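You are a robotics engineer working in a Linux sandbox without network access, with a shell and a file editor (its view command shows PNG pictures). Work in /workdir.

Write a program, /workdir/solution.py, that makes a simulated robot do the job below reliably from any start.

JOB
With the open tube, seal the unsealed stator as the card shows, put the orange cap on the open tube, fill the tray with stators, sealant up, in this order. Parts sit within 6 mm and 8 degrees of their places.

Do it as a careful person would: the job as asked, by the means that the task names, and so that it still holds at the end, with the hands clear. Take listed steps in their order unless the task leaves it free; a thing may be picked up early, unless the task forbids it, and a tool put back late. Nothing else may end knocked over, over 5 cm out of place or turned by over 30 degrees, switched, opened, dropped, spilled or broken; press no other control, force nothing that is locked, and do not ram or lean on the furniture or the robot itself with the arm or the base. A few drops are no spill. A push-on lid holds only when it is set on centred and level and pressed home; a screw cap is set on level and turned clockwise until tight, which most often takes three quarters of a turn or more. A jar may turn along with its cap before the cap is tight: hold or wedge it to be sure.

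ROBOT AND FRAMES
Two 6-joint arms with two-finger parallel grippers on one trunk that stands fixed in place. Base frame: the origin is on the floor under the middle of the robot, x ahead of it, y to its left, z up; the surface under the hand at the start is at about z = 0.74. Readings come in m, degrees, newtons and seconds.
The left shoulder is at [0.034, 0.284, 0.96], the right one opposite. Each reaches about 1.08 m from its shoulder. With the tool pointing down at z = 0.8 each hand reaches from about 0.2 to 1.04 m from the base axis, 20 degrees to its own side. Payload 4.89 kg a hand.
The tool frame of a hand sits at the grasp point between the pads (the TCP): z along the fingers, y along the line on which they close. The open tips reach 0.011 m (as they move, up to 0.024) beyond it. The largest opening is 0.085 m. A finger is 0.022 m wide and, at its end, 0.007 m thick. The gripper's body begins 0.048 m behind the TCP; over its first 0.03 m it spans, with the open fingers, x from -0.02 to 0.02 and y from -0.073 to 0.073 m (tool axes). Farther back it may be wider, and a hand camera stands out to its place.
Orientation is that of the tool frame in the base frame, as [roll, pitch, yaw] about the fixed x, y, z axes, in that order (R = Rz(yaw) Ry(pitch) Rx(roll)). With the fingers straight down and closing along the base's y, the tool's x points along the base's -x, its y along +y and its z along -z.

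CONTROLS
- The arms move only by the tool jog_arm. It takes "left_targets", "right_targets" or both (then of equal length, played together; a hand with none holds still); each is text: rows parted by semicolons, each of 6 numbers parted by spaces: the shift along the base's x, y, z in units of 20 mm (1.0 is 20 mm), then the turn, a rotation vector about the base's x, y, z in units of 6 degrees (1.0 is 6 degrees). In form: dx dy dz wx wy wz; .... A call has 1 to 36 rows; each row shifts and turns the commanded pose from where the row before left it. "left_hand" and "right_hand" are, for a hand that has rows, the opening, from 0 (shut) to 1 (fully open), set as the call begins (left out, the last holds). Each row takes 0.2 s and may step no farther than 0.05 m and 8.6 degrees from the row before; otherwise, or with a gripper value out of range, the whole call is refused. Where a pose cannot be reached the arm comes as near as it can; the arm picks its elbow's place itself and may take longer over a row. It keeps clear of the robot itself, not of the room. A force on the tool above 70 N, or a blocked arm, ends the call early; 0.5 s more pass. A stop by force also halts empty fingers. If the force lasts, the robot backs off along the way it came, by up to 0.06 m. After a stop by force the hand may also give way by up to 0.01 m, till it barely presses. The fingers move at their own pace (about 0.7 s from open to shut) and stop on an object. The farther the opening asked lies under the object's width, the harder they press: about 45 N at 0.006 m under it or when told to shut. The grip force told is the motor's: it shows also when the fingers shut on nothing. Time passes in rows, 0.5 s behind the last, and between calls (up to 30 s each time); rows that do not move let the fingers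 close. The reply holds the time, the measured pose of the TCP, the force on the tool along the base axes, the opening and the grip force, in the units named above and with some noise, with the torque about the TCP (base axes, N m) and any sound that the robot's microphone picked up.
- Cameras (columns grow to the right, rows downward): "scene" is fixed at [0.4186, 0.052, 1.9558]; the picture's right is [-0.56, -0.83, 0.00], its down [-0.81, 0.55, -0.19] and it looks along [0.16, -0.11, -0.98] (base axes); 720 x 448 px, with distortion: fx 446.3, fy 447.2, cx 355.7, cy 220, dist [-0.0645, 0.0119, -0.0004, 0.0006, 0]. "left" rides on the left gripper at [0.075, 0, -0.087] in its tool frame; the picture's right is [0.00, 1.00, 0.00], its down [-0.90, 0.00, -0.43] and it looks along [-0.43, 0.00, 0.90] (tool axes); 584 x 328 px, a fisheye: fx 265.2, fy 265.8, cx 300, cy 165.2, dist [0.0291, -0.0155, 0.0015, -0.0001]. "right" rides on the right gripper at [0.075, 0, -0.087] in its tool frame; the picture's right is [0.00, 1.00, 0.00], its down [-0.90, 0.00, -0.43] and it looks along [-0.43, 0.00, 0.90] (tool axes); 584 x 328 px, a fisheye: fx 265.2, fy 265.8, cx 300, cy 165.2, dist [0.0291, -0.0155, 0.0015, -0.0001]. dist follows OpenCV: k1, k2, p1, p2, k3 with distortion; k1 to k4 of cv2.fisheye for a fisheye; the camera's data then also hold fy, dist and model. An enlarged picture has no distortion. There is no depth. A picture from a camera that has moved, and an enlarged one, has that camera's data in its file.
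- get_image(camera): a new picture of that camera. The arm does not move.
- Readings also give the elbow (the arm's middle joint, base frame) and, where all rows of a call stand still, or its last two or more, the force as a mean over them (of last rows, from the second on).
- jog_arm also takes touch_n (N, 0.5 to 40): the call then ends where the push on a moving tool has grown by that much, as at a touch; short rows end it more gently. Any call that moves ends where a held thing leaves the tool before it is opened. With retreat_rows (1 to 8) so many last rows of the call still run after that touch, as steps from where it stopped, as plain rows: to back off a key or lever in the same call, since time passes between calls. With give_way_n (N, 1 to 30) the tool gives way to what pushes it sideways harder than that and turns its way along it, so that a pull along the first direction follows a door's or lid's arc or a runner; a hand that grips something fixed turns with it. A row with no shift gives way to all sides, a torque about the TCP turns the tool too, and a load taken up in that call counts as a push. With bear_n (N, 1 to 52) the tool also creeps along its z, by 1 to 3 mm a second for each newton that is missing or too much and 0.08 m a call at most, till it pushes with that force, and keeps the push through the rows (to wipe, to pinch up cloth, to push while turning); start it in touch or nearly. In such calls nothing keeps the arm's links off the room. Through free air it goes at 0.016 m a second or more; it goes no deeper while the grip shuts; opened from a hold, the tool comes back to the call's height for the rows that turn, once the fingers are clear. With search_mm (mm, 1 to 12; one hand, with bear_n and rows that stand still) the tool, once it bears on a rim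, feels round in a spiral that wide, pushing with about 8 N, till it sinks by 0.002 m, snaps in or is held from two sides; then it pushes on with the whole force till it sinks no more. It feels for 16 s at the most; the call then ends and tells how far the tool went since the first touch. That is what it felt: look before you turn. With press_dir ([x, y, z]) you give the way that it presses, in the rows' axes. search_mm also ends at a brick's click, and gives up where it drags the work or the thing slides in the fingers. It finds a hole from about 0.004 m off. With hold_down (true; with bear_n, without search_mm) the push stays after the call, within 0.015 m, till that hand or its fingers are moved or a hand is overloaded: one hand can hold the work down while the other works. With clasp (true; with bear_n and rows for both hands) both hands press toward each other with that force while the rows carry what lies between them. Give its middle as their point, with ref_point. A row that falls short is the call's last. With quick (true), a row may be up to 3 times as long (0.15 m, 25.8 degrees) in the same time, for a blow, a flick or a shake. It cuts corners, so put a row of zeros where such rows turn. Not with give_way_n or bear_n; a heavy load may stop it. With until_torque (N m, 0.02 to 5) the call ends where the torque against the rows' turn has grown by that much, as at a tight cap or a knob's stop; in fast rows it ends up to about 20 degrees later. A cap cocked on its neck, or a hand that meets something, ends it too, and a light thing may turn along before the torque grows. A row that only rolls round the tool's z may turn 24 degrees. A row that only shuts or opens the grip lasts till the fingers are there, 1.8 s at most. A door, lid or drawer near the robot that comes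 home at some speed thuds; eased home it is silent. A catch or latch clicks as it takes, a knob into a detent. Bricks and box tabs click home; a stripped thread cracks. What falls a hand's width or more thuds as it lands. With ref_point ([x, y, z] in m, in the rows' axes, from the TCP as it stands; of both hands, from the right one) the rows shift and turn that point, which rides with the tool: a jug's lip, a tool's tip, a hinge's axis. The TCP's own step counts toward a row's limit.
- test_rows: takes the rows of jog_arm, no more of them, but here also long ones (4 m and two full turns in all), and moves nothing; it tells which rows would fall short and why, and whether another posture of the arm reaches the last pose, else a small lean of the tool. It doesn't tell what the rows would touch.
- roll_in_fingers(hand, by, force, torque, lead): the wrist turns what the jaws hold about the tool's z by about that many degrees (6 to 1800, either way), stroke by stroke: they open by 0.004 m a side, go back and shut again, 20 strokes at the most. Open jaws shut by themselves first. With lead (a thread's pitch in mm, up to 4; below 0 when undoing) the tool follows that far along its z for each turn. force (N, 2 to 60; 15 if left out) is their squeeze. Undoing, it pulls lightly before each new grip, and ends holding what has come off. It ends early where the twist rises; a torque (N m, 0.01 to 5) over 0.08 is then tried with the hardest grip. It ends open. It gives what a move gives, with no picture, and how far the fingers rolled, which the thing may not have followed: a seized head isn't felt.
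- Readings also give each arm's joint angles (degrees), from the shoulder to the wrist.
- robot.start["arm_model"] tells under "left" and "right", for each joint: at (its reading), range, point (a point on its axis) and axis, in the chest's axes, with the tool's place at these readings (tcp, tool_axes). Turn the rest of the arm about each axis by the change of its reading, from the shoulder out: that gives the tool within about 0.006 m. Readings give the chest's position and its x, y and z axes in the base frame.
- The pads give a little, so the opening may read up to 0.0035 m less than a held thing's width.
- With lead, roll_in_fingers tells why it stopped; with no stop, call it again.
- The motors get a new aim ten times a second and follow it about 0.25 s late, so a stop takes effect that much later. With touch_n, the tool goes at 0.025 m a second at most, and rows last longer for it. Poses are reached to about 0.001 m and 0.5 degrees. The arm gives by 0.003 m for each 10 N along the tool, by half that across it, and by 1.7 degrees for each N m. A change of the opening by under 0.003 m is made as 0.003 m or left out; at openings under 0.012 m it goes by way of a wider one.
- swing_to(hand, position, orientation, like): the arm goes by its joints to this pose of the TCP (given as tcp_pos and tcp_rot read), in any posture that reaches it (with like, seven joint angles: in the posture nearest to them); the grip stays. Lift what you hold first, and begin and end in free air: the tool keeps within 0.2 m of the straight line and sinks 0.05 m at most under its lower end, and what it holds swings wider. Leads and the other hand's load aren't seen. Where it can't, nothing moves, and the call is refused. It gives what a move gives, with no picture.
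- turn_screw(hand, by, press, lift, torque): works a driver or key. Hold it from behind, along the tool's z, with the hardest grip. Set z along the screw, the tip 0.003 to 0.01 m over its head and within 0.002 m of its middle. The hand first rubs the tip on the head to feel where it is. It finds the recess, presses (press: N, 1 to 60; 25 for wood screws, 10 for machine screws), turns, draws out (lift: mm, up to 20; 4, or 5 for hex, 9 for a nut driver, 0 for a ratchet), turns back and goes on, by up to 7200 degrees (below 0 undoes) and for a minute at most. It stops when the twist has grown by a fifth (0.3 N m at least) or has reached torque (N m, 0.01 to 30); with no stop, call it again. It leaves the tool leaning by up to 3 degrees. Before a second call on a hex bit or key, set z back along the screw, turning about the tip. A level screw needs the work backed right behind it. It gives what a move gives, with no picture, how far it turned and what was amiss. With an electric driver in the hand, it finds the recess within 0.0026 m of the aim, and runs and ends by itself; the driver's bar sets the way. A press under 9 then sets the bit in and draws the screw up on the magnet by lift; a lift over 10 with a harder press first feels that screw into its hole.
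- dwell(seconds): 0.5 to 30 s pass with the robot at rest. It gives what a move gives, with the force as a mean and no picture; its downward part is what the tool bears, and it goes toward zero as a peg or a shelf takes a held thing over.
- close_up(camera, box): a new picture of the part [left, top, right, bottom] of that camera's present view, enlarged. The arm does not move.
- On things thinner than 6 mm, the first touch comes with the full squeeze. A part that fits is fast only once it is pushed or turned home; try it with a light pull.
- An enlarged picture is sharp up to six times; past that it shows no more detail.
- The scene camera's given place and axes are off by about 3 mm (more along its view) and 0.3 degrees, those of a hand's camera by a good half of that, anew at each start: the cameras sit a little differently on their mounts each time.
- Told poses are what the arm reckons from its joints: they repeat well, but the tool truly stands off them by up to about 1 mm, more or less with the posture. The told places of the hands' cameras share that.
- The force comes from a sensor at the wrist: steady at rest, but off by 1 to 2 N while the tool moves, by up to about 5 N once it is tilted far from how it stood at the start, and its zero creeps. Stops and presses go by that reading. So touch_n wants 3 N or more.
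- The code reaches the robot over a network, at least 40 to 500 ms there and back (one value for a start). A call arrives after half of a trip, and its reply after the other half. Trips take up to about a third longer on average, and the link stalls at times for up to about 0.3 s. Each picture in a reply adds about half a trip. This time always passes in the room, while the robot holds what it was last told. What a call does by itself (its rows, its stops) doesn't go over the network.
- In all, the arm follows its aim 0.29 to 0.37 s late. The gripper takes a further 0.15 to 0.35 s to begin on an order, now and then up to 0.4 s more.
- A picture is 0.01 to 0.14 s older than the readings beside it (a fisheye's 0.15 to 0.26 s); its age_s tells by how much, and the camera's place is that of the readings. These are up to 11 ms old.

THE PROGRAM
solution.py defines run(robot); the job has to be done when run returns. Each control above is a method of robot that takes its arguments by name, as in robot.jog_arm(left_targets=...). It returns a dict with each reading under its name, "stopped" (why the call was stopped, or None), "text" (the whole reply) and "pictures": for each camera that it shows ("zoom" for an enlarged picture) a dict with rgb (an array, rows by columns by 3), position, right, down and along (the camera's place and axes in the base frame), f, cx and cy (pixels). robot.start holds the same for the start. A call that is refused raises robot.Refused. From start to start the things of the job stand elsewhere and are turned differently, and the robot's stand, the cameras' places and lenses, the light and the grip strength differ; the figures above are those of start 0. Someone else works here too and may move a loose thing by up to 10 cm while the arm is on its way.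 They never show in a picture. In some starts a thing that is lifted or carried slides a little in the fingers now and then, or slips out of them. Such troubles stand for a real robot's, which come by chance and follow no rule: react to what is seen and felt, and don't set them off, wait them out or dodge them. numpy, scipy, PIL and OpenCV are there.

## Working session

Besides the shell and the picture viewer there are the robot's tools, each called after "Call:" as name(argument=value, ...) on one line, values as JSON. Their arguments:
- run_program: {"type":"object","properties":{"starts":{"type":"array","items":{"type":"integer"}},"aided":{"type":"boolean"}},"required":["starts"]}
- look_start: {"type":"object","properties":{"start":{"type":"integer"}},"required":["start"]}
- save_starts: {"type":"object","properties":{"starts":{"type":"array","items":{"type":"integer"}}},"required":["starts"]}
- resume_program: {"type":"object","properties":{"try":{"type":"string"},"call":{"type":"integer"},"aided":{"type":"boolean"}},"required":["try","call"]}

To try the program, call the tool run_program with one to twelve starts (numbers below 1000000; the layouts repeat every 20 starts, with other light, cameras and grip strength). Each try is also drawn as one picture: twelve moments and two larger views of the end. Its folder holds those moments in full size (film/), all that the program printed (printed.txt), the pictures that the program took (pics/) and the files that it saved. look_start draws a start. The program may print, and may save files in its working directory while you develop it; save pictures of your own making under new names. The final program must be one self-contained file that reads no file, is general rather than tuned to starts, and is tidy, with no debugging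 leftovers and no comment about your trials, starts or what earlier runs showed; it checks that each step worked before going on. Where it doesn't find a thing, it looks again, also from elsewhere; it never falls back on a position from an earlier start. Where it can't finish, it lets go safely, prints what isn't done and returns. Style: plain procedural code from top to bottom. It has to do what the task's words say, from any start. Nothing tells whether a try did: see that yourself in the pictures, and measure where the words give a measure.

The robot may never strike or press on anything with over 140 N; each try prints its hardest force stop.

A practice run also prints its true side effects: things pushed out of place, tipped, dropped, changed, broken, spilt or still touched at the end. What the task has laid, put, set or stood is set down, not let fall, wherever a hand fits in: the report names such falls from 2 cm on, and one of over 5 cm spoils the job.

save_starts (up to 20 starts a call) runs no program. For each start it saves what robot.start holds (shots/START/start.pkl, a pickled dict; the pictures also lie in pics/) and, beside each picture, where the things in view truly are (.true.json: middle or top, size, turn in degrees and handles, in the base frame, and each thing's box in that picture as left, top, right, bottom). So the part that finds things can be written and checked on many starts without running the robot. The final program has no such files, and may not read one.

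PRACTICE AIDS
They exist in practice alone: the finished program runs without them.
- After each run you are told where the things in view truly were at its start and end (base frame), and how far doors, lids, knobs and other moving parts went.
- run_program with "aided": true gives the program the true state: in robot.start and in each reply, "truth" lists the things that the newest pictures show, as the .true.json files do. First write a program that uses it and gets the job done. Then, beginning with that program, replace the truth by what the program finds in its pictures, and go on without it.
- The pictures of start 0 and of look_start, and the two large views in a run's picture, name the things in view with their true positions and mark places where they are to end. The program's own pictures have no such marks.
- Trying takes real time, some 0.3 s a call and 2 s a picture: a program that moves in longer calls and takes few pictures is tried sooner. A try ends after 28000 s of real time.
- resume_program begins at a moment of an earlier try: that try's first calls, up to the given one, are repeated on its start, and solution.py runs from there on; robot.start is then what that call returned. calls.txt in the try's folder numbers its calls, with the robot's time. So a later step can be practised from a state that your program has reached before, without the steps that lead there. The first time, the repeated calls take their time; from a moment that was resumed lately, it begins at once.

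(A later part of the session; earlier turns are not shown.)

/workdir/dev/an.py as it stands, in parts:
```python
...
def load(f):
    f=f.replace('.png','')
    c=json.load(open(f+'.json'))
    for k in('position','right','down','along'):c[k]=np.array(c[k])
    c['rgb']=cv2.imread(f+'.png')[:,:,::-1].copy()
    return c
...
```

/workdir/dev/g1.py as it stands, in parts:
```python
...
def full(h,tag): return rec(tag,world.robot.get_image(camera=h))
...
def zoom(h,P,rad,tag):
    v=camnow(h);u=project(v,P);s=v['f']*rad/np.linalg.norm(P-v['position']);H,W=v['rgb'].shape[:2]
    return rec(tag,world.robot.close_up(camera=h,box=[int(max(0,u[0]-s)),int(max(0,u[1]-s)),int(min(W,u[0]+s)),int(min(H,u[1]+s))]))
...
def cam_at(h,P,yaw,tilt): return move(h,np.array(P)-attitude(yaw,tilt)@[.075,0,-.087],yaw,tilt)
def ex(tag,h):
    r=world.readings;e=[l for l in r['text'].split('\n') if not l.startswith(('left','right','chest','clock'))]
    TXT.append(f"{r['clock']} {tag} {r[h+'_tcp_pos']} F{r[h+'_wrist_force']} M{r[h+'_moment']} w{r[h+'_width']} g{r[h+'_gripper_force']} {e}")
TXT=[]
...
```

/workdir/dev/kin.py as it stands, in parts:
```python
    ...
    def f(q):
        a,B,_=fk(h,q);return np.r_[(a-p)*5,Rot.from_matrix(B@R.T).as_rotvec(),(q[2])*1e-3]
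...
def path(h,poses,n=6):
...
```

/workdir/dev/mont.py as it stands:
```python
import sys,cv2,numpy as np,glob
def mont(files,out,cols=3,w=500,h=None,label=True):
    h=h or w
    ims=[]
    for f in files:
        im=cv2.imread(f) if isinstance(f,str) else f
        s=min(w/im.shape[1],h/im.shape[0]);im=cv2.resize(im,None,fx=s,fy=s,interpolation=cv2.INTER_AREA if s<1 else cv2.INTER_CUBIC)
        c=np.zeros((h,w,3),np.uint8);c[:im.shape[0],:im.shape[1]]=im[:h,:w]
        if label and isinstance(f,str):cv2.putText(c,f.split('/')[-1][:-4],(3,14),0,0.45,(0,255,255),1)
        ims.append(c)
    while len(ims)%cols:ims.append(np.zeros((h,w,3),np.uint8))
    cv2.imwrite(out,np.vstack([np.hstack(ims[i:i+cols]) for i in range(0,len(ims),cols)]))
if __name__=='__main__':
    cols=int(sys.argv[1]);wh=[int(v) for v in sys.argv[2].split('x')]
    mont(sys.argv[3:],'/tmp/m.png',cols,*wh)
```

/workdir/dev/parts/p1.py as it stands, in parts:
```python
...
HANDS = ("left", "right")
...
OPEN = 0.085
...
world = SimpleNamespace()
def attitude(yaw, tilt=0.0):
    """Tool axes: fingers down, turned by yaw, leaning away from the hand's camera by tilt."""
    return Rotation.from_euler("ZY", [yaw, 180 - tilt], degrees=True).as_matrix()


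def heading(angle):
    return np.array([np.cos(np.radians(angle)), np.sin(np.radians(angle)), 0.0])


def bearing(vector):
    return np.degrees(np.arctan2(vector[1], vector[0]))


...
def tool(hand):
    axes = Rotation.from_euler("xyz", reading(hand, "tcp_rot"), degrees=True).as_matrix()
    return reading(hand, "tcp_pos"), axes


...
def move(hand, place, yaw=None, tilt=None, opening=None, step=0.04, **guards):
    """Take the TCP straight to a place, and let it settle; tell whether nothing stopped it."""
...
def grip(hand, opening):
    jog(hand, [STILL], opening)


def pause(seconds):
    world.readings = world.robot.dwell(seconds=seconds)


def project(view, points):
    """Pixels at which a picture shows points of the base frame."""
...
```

View /tmp/m.png

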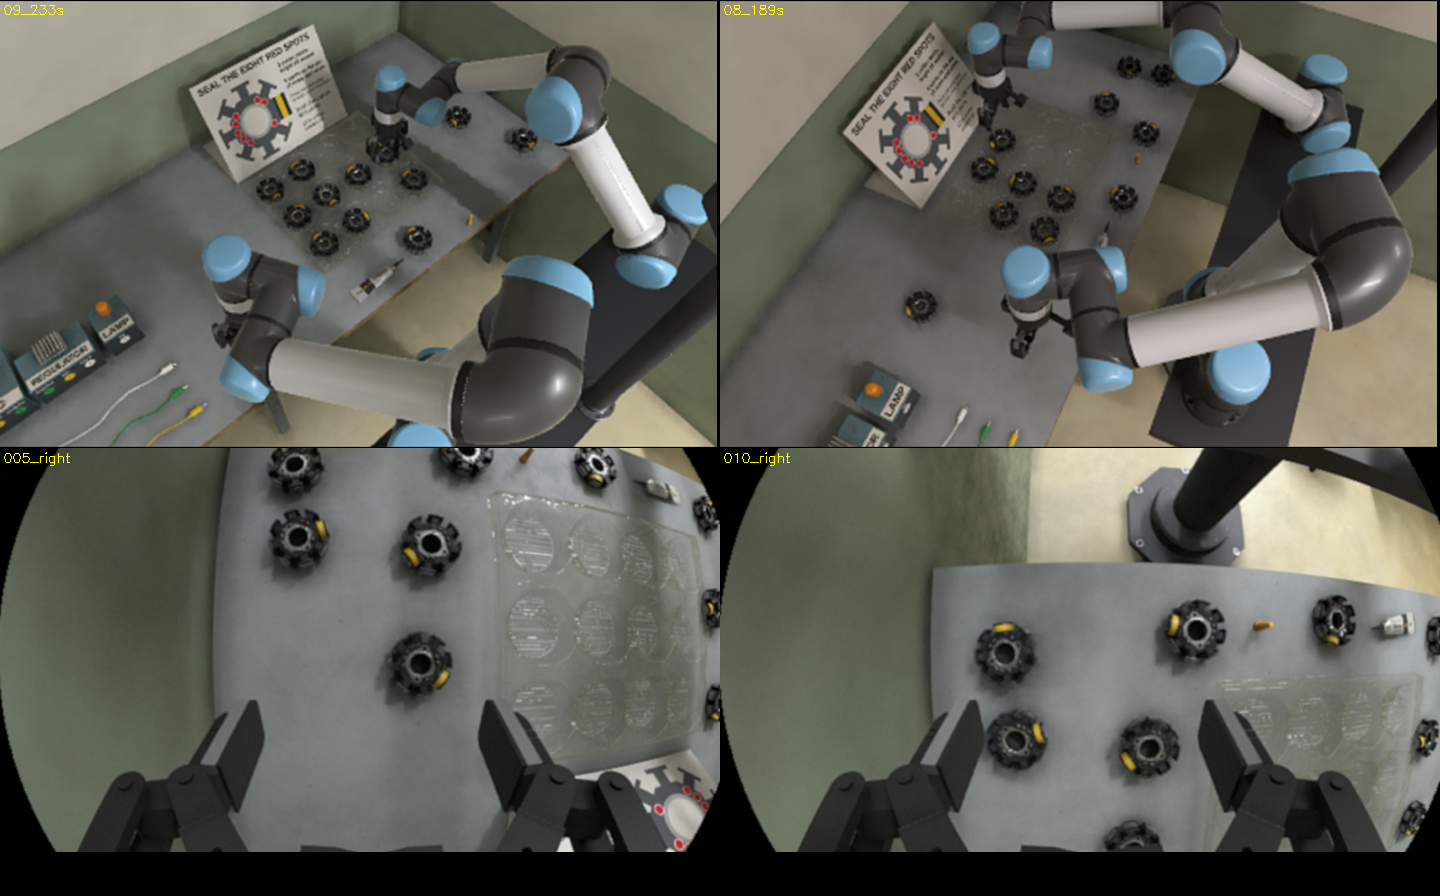

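```bash
cd /workdir; cat > dev/ds.py <<'E'
import sys;sys.path.insert(0,'/workdir/dev')
import glob,json,pickle,cv2,numpy as np,os
from mont import mont
def loadpic(f):
    c=json.load(open(f[:-4]+'.json'));c['rgb']=cv2.imread(f)[:,:,::-1].copy();c['file']=f
    c['position']=np.array(c['position']);c['axes']=np.column_stack([c['right'],c['down'],c['along']]);return c
def data(run,tag):
    L=pickle.load(open(run+'/log.pkl','rb'));F=[f for f in sorted(glob.glob(run+'/pics/*.png')) if not os.path.basename(f).startswith('000')]
    assert len(F)==len(L),(len(F),len(L))
    return [(loadpic(f),l[1]) for f,l in zip(F,L) if l[0]==tag]
RUNS=sorted(glob.glob('/workdir/runs/027_start*'))
def show(ims,cols,w,h=None): mont([np.ascontiguousarray(i[:,:,::-1] if i.ndim==3 else cv2.cvtColor(i,cv2.COLOR_GRAY2BGR)) for i in ims],'/tmp/m.png',cols,w,h)
E
cat > /tmp/a.py <<'E'
import sys;sys.path.insert(0,'/workdir/dev');sys.path.insert(0,'/workdir/dev/parts')
import kin
from ds import *
from p1 import *
np.set_printoptions(precision=3,suppress=True)
for p in ([0.6007,-0.4349,0.87],[0.4855,-0.4512,0.869],[0.5987,-0.4471,0.8255],[0.4955,-0.5986,0.7687],[.374,-.618,.768],[.518,-.658,.768],[.668,-.544,.768],[.466,-.537,.768],[.376,-.471,.768],[.624,-.482,.768],[.511,-.573,.768]):
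    o=kin.path('right',[(np.array(p),attitude(bearing(np.array(p)-[.06,-.42,0])))]);print(p,o[0][4][3],o[0][4][4])
ims=[]
for r in RUNS:
    v,t=data(r,'survey')[3];tray=[q for q in data(r,'tray')[0][1] if 'tray' in q['name']][0]['centre']
    ys=np.arange(-.2,-.95,-.002);xs=np.arange(.75,.2,-.002);Y,X=np.meshgrid(ys,xs)
    u=project(v,np.dstack([X,Y,0*X+.74])).astype('f4');im=cv2.remap(v['rgb'],u[...,0],u[...,1],1);ims.append(im)
    g=np.median(im[100:160].astype('f4'),0);c=g[:,2]/g[:,1];d=np.convolve(c,[-1,-1,-1,0,1,1,1],'same')[100:-30]
    print(r[-2:],tray[:2],'edge %.3f rel %.3f'%(ys[100+d.argmax()],ys[100+d.argmax()]-tray[1]))
show(ims,4,375,275)
E
python /tmp/a.py
```

```text
[0.6007, -0.4349, 0.87] [ 0.183 -0.448  1.366] [ 0.47  -0.53   1.112]
[0.4855, -0.4512, 0.869] [ 0.085 -0.423  1.384] [ 0.344 -0.53   1.111]
[0.5987, -0.4471, 0.8255] [ 0.211 -0.46   1.355] [ 0.465 -0.539  1.068]
[0.4955, -0.5986, 0.7687] [ 0.19  -0.515  1.353] [ 0.338 -0.635  1.011]
[0.374, -0.618, 0.768] [ 0.125 -0.495  1.373] [ 0.212 -0.613  1.01 ]
[0.518, -0.658, 0.768] [ 0.204 -0.542  1.341] [ 0.358 -0.684  1.01 ]
[0.668, -0.544, 0.768] [ 0.289 -0.514  1.305] [ 0.525 -0.619  1.01 ]
[0.466, -0.537, 0.768] [ 0.173 -0.489  1.364] [ 0.312 -0.585  1.01 ]
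[0.376, -0.471, 0.768] [ 0.116 -0.449  1.38 ] [ 0.222 -0.521  1.01 ]
[0.624, -0.482, 0.768] [ 0.267 -0.488  1.325] [ 0.487 -0.567  1.01 ]
[0.511, -0.573, 0.768] [ 0.199 -0.509  1.352] [ 0.356 -0.619  1.01 ]
23 [0.76, -0.08] edge -0.638 rel -0.558
24 [0.66, -0.08] edge -0.520 rel -0.440
27 [0.61, -0.13] edge -0.740 rel -0.610
28 [0.76, 0.02] edge -0.590 rel -0.610
37 [0.71, 0.02] edge -0.484 rel -0.504
38 [0.76, -0.18] edge -0.788 rel -0.608
45 [0.76, -0.08] edge -0.548 rel -0.468
46 [0.66, -0.03] edge -0.644 rel -0.614
```

View /tmp/m.png

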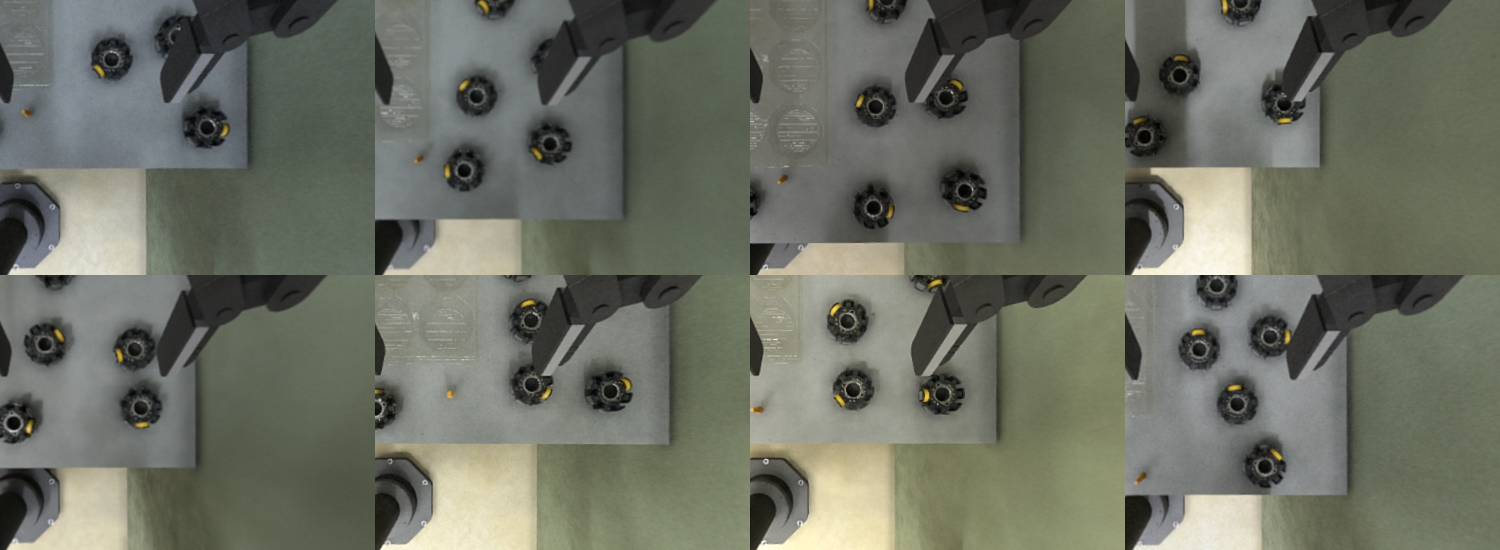

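```bash
cd /workdir; cat > /tmp/a.py <<'E'
import sys;sys.path.insert(0,'/workdir/dev');sys.path.insert(0,'/workdir/dev/parts')
from ds import *
import re
for r in RUNS:
    L=open(r+'/log.txt').read().split('\n');o=[]
    for a,b in zip(L,L[1:]):
        if b.startswith('[(') and ' carry ' in a:
            p=np.array(eval(re.search(r'\[[^]]*\]',a)[0]));q=eval(b)[0];o.append(tuple(int(v) for v in np.round((q[0]-p)*1000)))
    print(r[-2:],o)
show([data(r,'stator')[i][0]['rgb'] for i in(1,) for r in RUNS]+[data(r,'unsealed')[0][0]['rgb'] for r in RUNS]+[data(r,'held')[1][0]['rgb'] for r in RUNS],8,200)
E
python /tmp/a.py
```

```text
23 [(-1, 0, -14), (0, 0, -15), (-1, -1, -15), (0, -1, -15), (0, 0, -15)]
24 [(0, 0, -16), (-1, 0, -15), (0, 0, -15), (-1, 0, -15), (-1, 0, -15)]
27 [(0, 0, -16), (0, 0, -15), (-1, 0, -15), (1, 0, -15), (-1, 0, -15)]
28 [(-1, 5, -62), (1, 1, -16), (0, 1, -15), (-1, 0, -14)]
37 [(0, 1, -15), (0, 0, -16), (1, -1, -16), (0, -1, -15)]
38 [(0, 0, -15), (0, 0, -15), (1, 0, -15), (0, 0, -14), (0, 0, -16)]
45 [(1, 1, -16), (0, 1, -14), (1, 0, -16), (1, 0, -15), (0, 0, -14), (0, 0, -16)]
46 [(0, 0, -15), (0, 0, -15), (0, 1, -15), (0, 1, -15), (1, 1, -16), (0, 1, -15)]
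```

View /tmp/m.png

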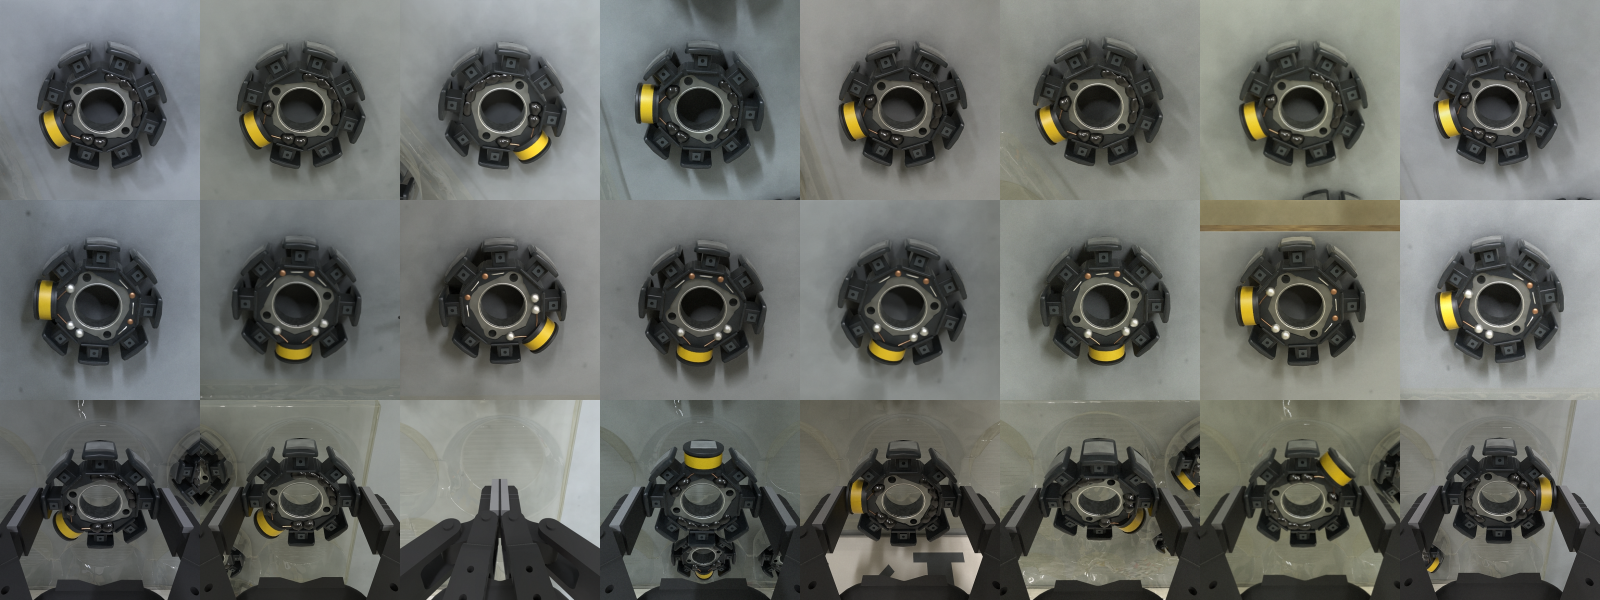

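```bash
cd /workdir; cat > /tmp/a.py <<'E'
import sys;sys.path.insert(0,'/workdir/dev');sys.path.insert(0,'/workdir/dev/parts')
from ds import *
from p1 import *
ims=[];ims2=[]
for r in RUNS[:4]+RUNS[5:7]:
  for tag in ('trayz',):
    v,t=data(r,tag)[0];tray=[q for q in t if 'tray' in q['name']][0]['centre']
    ys=tray[1]-np.arange(-.28,.28,.001);xs=tray[0]-np.arange(-.24,.24,.001);Y,X=np.meshgrid(ys,xs)
    u=project(v,np.dstack([X,Y,0*X+.741])).astype('f4');im=cv2.remap(v['rgb'],u[...,0],u[...,1],1).astype('f4')+4
    im=cv2.GaussianBlur(im,(0,0),1.2)
    c=np.log(im[...,:2].mean(2)/im[...,2]);c-=np.median(c[40:-40,40:-40]);ims.append(np.clip(128+c*1200,0,255).astype('u1'))
    g=np.log(im.mean(2));g-=np.median(g);ims2.append(np.clip(128+g*400,0,255).astype('u1'))
show(ims[:3]+ims2[:3]+ims[3:],3,500,430)
E
python /tmp/a.py
```

```text
(no output)
```

View /tmp/m.png

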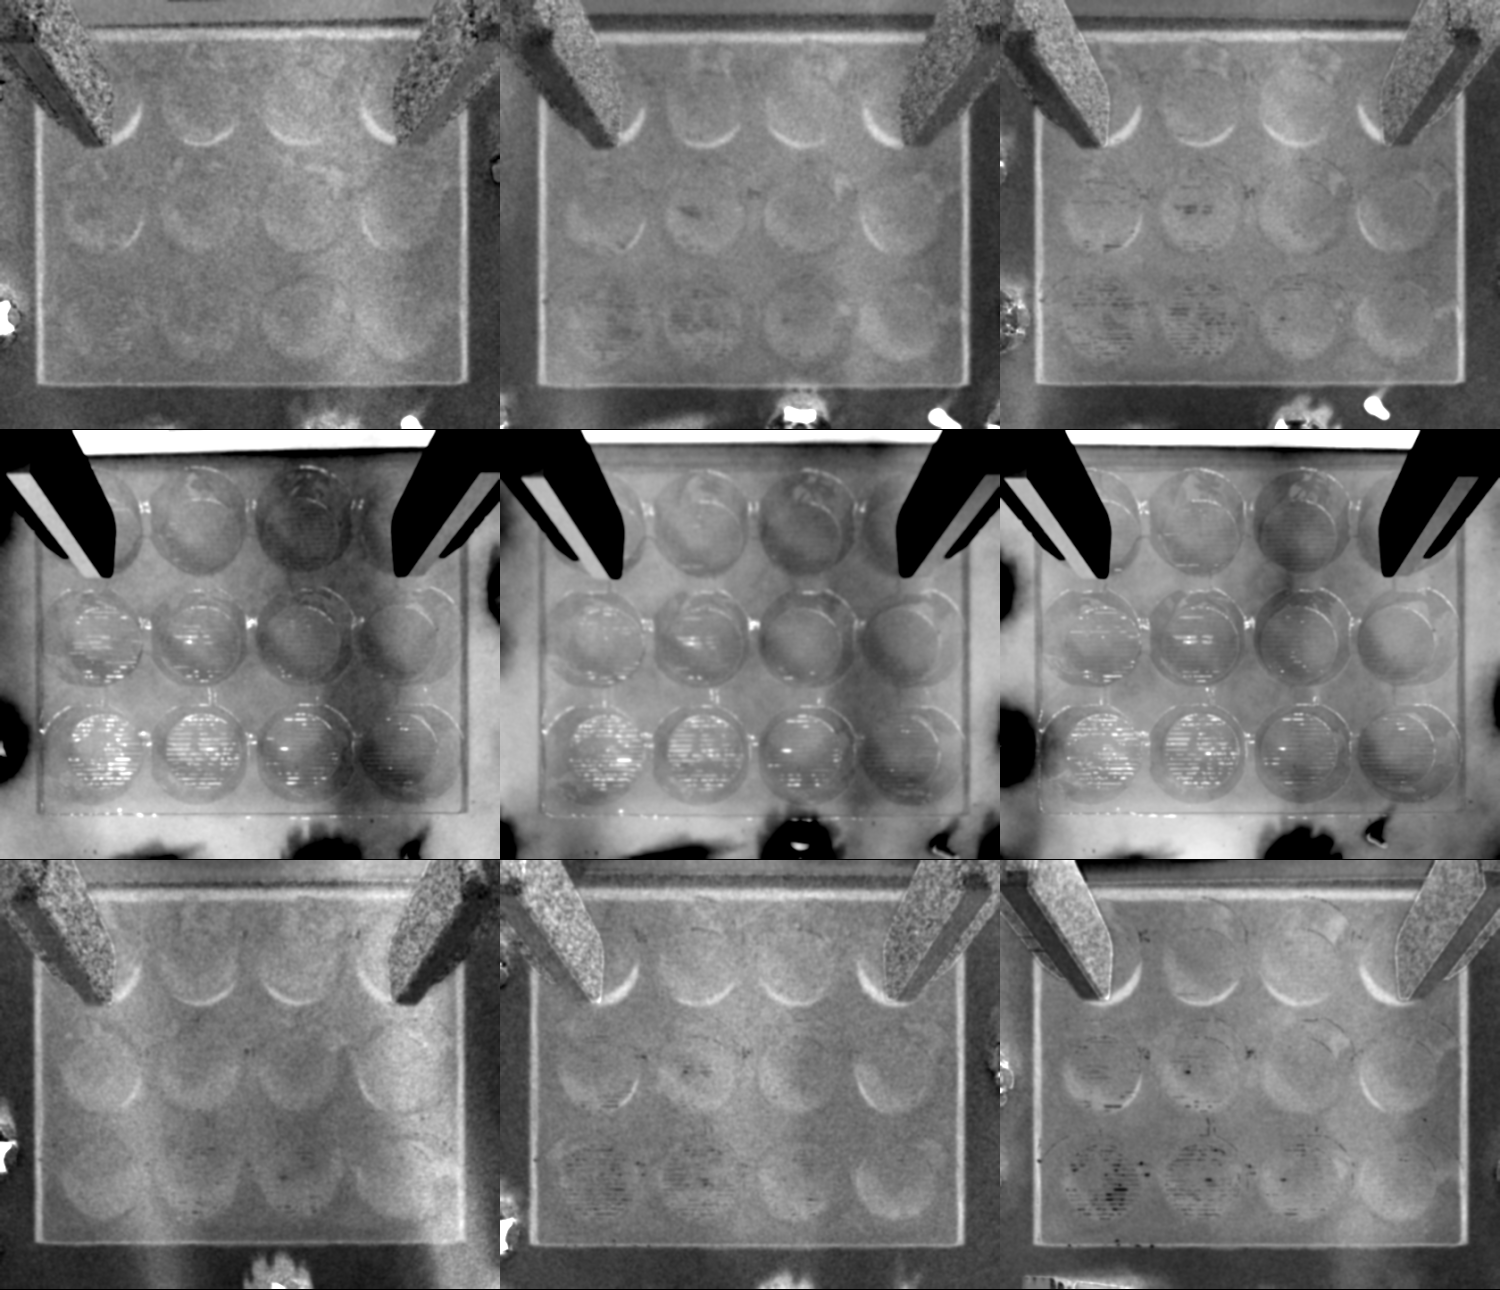

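```bash
cd /workdir; cat > /tmp/a.py <<'E'
import sys;sys.path.insert(0,'/workdir/dev');sys.path.insert(0,'/workdir/dev/parts')
from ds import *
from p1 import *
ims=[data(r,'tube')[0][0]['rgb'] for r in RUNS[:6]]+[data(r,'cap')[0][0]['rgb'] for r in RUNS[:6]]
for r in RUNS[:6]:
    v,t=data(r,'survey')[2];c=[q for q in data(r,'tube')[0][1] if 'tube' in q['name']][0]['centre']
    ys=c[1]-np.arange(-.12,.12,.001);xs=c[0]-np.arange(-.12,.12,.001);Y,X=np.meshgrid(ys,xs)
    u=project(v,np.dstack([X,Y,0*X+.755])).astype('f4');ims.append(cv2.remap(v['rgb'],u[...,0],u[...,1],1))
show(ims,6,260)
E
python /tmp/a.py
```

```text
(no output)
```

View /tmp/m.png

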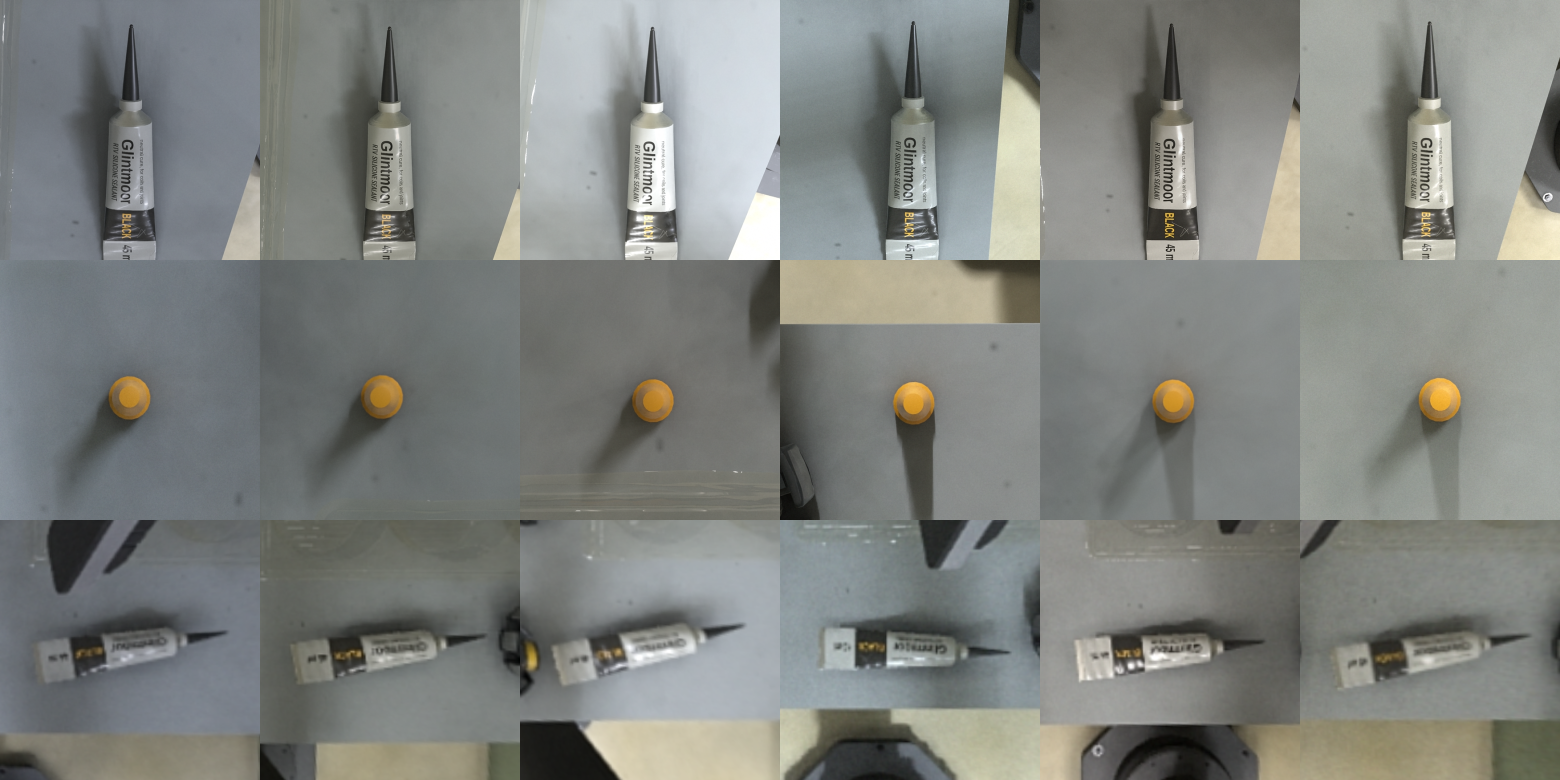

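```bash
cd /workdir/dev; sed -n '1,/^def go/p' g1.py > g0.py; cat > g2.py <<'E'
    world.robot=robot;world.readings=robot.start;world.p0={h:tool(h) for h in HANDS}
    T={}
    for h,y in (('left',.27),('right',-.3)):
        cam_at(h,[.62,y,1.2],0,-15)
        for t in full(h,'survey')['truth']:T[t['name'],tuple(t['centre'])]=t
    g=lambda n:[t for t in T.values() if t['name']==n]
    tray=np.array(g('batch stator tray')[0]['centre'])
    rng=np.random.default_rng(int(abs(tray[0]*1000+tray[1]*7000)))
    B={'left':np.array([.06,.42,.75]),'right':np.array([.06,-.42,.75])}
    for h in HANDS:
        sg=1 if h=='left' else -1
        S=sorted([np.array(s['centre']) for s in g('taped stator')+g('unsealed stator') if (s['centre'][1]>tray[1]+.15)==(h=='left') and s['centre'][1]>tray[1]-.4],key=lambda c:np.linalg.norm(c-B[h]))
        c=min(S,key=lambda c:np.linalg.norm(c-[.55,sg*.2,.75]))
        for yaw,tilt,dz,dx in ((-90,0,.11,0),(0,0,.11,0),(90,0,.11,0),(0,0,.27,.075),(0,0,.2,-.13)):
            move(h,c+[0,0,dz]+heading(yaw)*dx,yaw,tilt);zoom(h,c,.045,'cal'+h)
        for k,c in enumerate(S):
            move(h,np.r_[c[:2],.87],rng.uniform(-30,30),0,opening=OPEN)
            move(h,np.r_[c[:2],.795]);move(h,np.r_[c[:2],.770],step=.005,touch_n=5);grip(h,0);ex('grip',h)
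            move(h,np.r_[c[:2],.817])
            p=tray+[rng.uniform(-.2,.1),sg*rng.uniform(.0,.26),0]
            move(h,np.r_[p[:2],.817],0);grip(h,OPEN);pause(1)
            move(h,np.r_[p[:2],.89]);r=zoom(h,p,.085,'drop')
            TXT.append('DROP '+str((p-tray).round(3)[:2])+str([((t['centre']-tray).round(3).tolist(),t['tilt']) for t in r['truth'] if np.linalg.norm(t['centre']-p)<.07 and 'tray' not in t['name']]))
            move(h,np.r_[p[:2],.89],60*sg);zoom(h,p,.085,'drop2')
        cam_at(h,[tray[0]-.1,tray[1]+sg*.12,1.2],0,0);full(h,'end')
        move(h,np.array([.45,.45 if h=='left' else -.3,1.05]),0,0)
E
cat parts/p1.py g0.py g2.py > ../solution.py
```

```text
(no output)
```

Call:
run_program(starts=[34,31,36], aided=true)

```text
start 34: the program ran to its end; ended at 262 s after 150 calls; force stops 0; side effects: none; picture: runs/028_start34/film.png
truly, at the start (base frame, m): open tube middle [0.401, 0.059, 0.75], turned -86.0 degrees; unsealed stator middle [0.385, -0.12, 0.753], turned 84.0 degrees; taped stator middle [0.429, 0.274, 0.753], turned 126.0 degrees; taped stator middle [0.59, 0.21, 0.753], turned -89.0 degrees; taped stator middle [0.687, 0.206, 0.753], turned 0.0 degrees; taped stator middle [0.441, 0.467, 0.753], turned 171.0 degrees; taped stator middle [0.558, 0.356, 0.753], turned -59.0 degrees; taped stator middle [0.7, 0.415, 0.753], turned 47.0 degrees; taped stator middle [0.389, -0.415, 0.753], turned -173.0 degrees; taped stator middle [0.587, -0.382, 0.753], turned 31.0 degrees; taped stator middle [0.785, -0.398, 0.753], turned 170.0 degrees; taped stator middle [0.414, -0.554, 0.753], turned -43.0 degrees; taped stator middle [0.657, -0.579, 0.753], turned -75.0 degrees; orange cap middle [0.399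, -0.248, 0.76], turned -90.0 degrees; batch stator tray middle [0.66, -0.08, 0.758], turned 0.0 degrees
truly, at the end (base frame, m): open tube middle [0.401, 0.059, 0.75], turned -86.0 degrees; unsealed stator middle [0.564, -0.147, 0.754], turned 62.0 degrees; taped stator middle [0.831, 0.047, 0.754], turned -116.0 degrees; taped stator middle [0.817, -0.057, 0.754], turned -100.0 degrees; taped stator middle [0.76, 0.058, 0.79], turned -3.0 degrees; taped stator middle [0.697, -0.046, 0.754], turned 172.0 degrees; taped stator middle [0.825, 0.041, 0.776], turned -24.0 degrees; taped stator middle [0.688, 0.045, 0.773], turned 66.0 degrees; taped stator middle [0.632, -0.323, 0.785], turned 113.0 degrees; taped stator middle [0.598, -0.365, 0.753], turned 29.0 degrees; taped stator middle [0.574, -0.116, 0.785], turned 173.0 degrees; taped stator middle [0.414, -0.554, 0.753], turned -43.0 degrees; taped stator middle [0.657, -0.579, 0.753], turned -75.0 degrees; orange cap middle [0.399, -0.248, 0.76], turned -90.0 degrees; green plug middle [0.45, 0.59, 0.746], turned 90.0 degrees; white plug middle [0.515, 0.58, 0.746], turned 90.0 degrees

start 31: the program ran to its end; ended at 252 s after 150 calls; force stops 0; side effects: none; picture: runs/028_start31/film.png
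truly, at the start (base frame, m): open tube middle [0.465, 0.062, 0.75], turned -83.0 degrees; unsealed stator middle [0.429, -0.094, 0.753], turned 7.0 degrees; taped stator middle [0.476, 0.249, 0.753], turned -127.0 degrees; taped stator middle [0.618, 0.217, 0.753], turned -90.0 degrees; taped stator middle [0.836, 0.236, 0.753], turned 152.0 degrees; taped stator middle [0.442, 0.38, 0.753], turned 77.0 degrees; taped stator middle [0.65, 0.373, 0.753], turned -21.0 degrees; taped stator middle [0.779, 0.432, 0.753], turned -80.0 degrees; taped stator middle [0.496, -0.427, 0.753], turned -157.0 degrees; taped stator middle [0.618, -0.452, 0.753], turned 64.0 degrees; taped stator middle [0.783, -0.399, 0.753], turned 125.0 degrees; taped stator middle [0.483, -0.571, 0.753], turned 65.0 degrees; taped stator middle [0.769, -0.594, 0.753], turned 173.0 degrees; orange cap middle [0.481, -0.245, 0.76], turned -87.0 degrees; batch stator tray middle [0.71, -0.08, 0.758], turned 0.0 degrees; white plug middle [0.565, 0.58, 0.746], turned 90.0 degrees
truly, at the end (base frame, m): open tube middle [0.435, 0.056, 0.75], turned -101.0 degrees; unsealed stator middle [0.765, -0.044, 0.754], turned 37.0 degrees; taped stator middle [0.771, 0.064, 0.754], turned -98.0 degrees; taped stator middle [0.757, 0.05, 0.783], turned -73.0 degrees; taped stator middle [0.649, 0.144, 0.774], turned 96.0 degrees; taped stator middle [0.892, 0.064, 0.754], turned 158.0 degrees; taped stator middle [0.755, -0.13, 0.782], turned -148.0 degrees; taped stator middle [0.819, 0.012, 0.794], turned -99.0 degrees; taped stator middle [0.77, -0.157, 0.754], turned 145.0 degrees; taped stator middle [0.626, -0.496, 0.753], turned 64.0 degrees; taped stator middle [0.794, -0.489, 0.753], turned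 128.0 degrees; taped stator middle [0.483, -0.571, 0.753], turned 65.0 degrees; taped stator middle [0.769, -0.594, 0.753], turned 173.0 degrees; orange cap middle [0.481, -0.245, 0.76], turned -87.0 degrees; yellow plug middle [0.435, 0.58, 0.746], turned 90.0 degrees; green plug middle [0.5, 0.59, 0.746], turned 90.0 degrees

start 36: the program ran to its end; ended at 254 s after 150 calls; force stops 0; side effects: none; picture: runs/028_start36/film.png
truly, at the start (base frame, m): open tube middle [0.431, 0.009, 0.75], turned -88.0 degrees; unsealed stator middle [0.392, -0.171, 0.753], turned 87.0 degrees; taped stator middle [0.404, 0.177, 0.753], turned 107.0 degrees; taped stator middle [0.608, 0.188, 0.753], turned -145.0 degrees; taped stator middle [0.811, 0.195, 0.753], turned 154.0 degrees; taped stator middle [0.408, 0.346, 0.753], turned -159.0 degrees; taped stator middle [0.567, 0.338, 0.753], turned -91.0 degrees; taped stator middle [0.676, 0.37, 0.753], turned 154.0 degrees; taped stator middle [0.453, -0.438, 0.753], turned -174.0 degrees; taped stator middle [0.585, -0.456, 0.753], turned 98.0 degrees; taped stator middle [0.727, -0.485, 0.753], turned 89.0 degrees; taped stator middle [0.396, -0.592, 0.753], turned -42.0 degrees; taped stator middle [0.585, -0.59, 0.753], turned -150.0 degrees; batch stator tray middle [0.66, -0.13, 0.758], turned 0.0 degrees; orange cap middle [0.42, -0.299, 0.76], turned -92.0 degrees; sealing card middle [0.968, -0.087, 0.873], turned -90.0 degrees
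truly, at the end (base frame, m): open tube middle [0.416, 0.003, 0.75], turned -99.0 degrees; unsealed stator middle [0.566, -0.272, 0.785], turned 107.0 degrees; taped stator middle [0.449, 0.092, 0.757], turned 106.0 degrees; taped stator middle [0.566, 0.047, 0.753], turned -92.0 degrees; taped stator middle [0.488, 0.023, 0.753], turned 171.0 degrees; taped stator middle [0.66, -0.221, 0.754], turned -132.0 degrees; taped stator middle [0.599, -0.005, 0.779], turned 5.0 degrees; taped stator middle [0.65, 0.039, 0.753], turned 174.0 degrees; taped stator middle [0.663, -0.111, 0.754], turned -86.0 degrees; taped stator middle [0.655, -0.606, 0.753], turned 65.0 degrees; taped stator middle [0.749, -0.577, 0.753], turned 73.0 degrees; taped stator middle [0.396, -0.592, 0.753], turned -42.0 degrees; taped stator middle [0.584, -0.64, 0.753], turned 172.0 degrees; orange cap middle [0.42, -0.299, 0.76], turned -92.0 degrees; green plug middle [0.45, 0.54, 0.746], turned 90.0 degrees; yellow plug middle [0.385, 0.53, 0.746], turned 90.0 degrees
```

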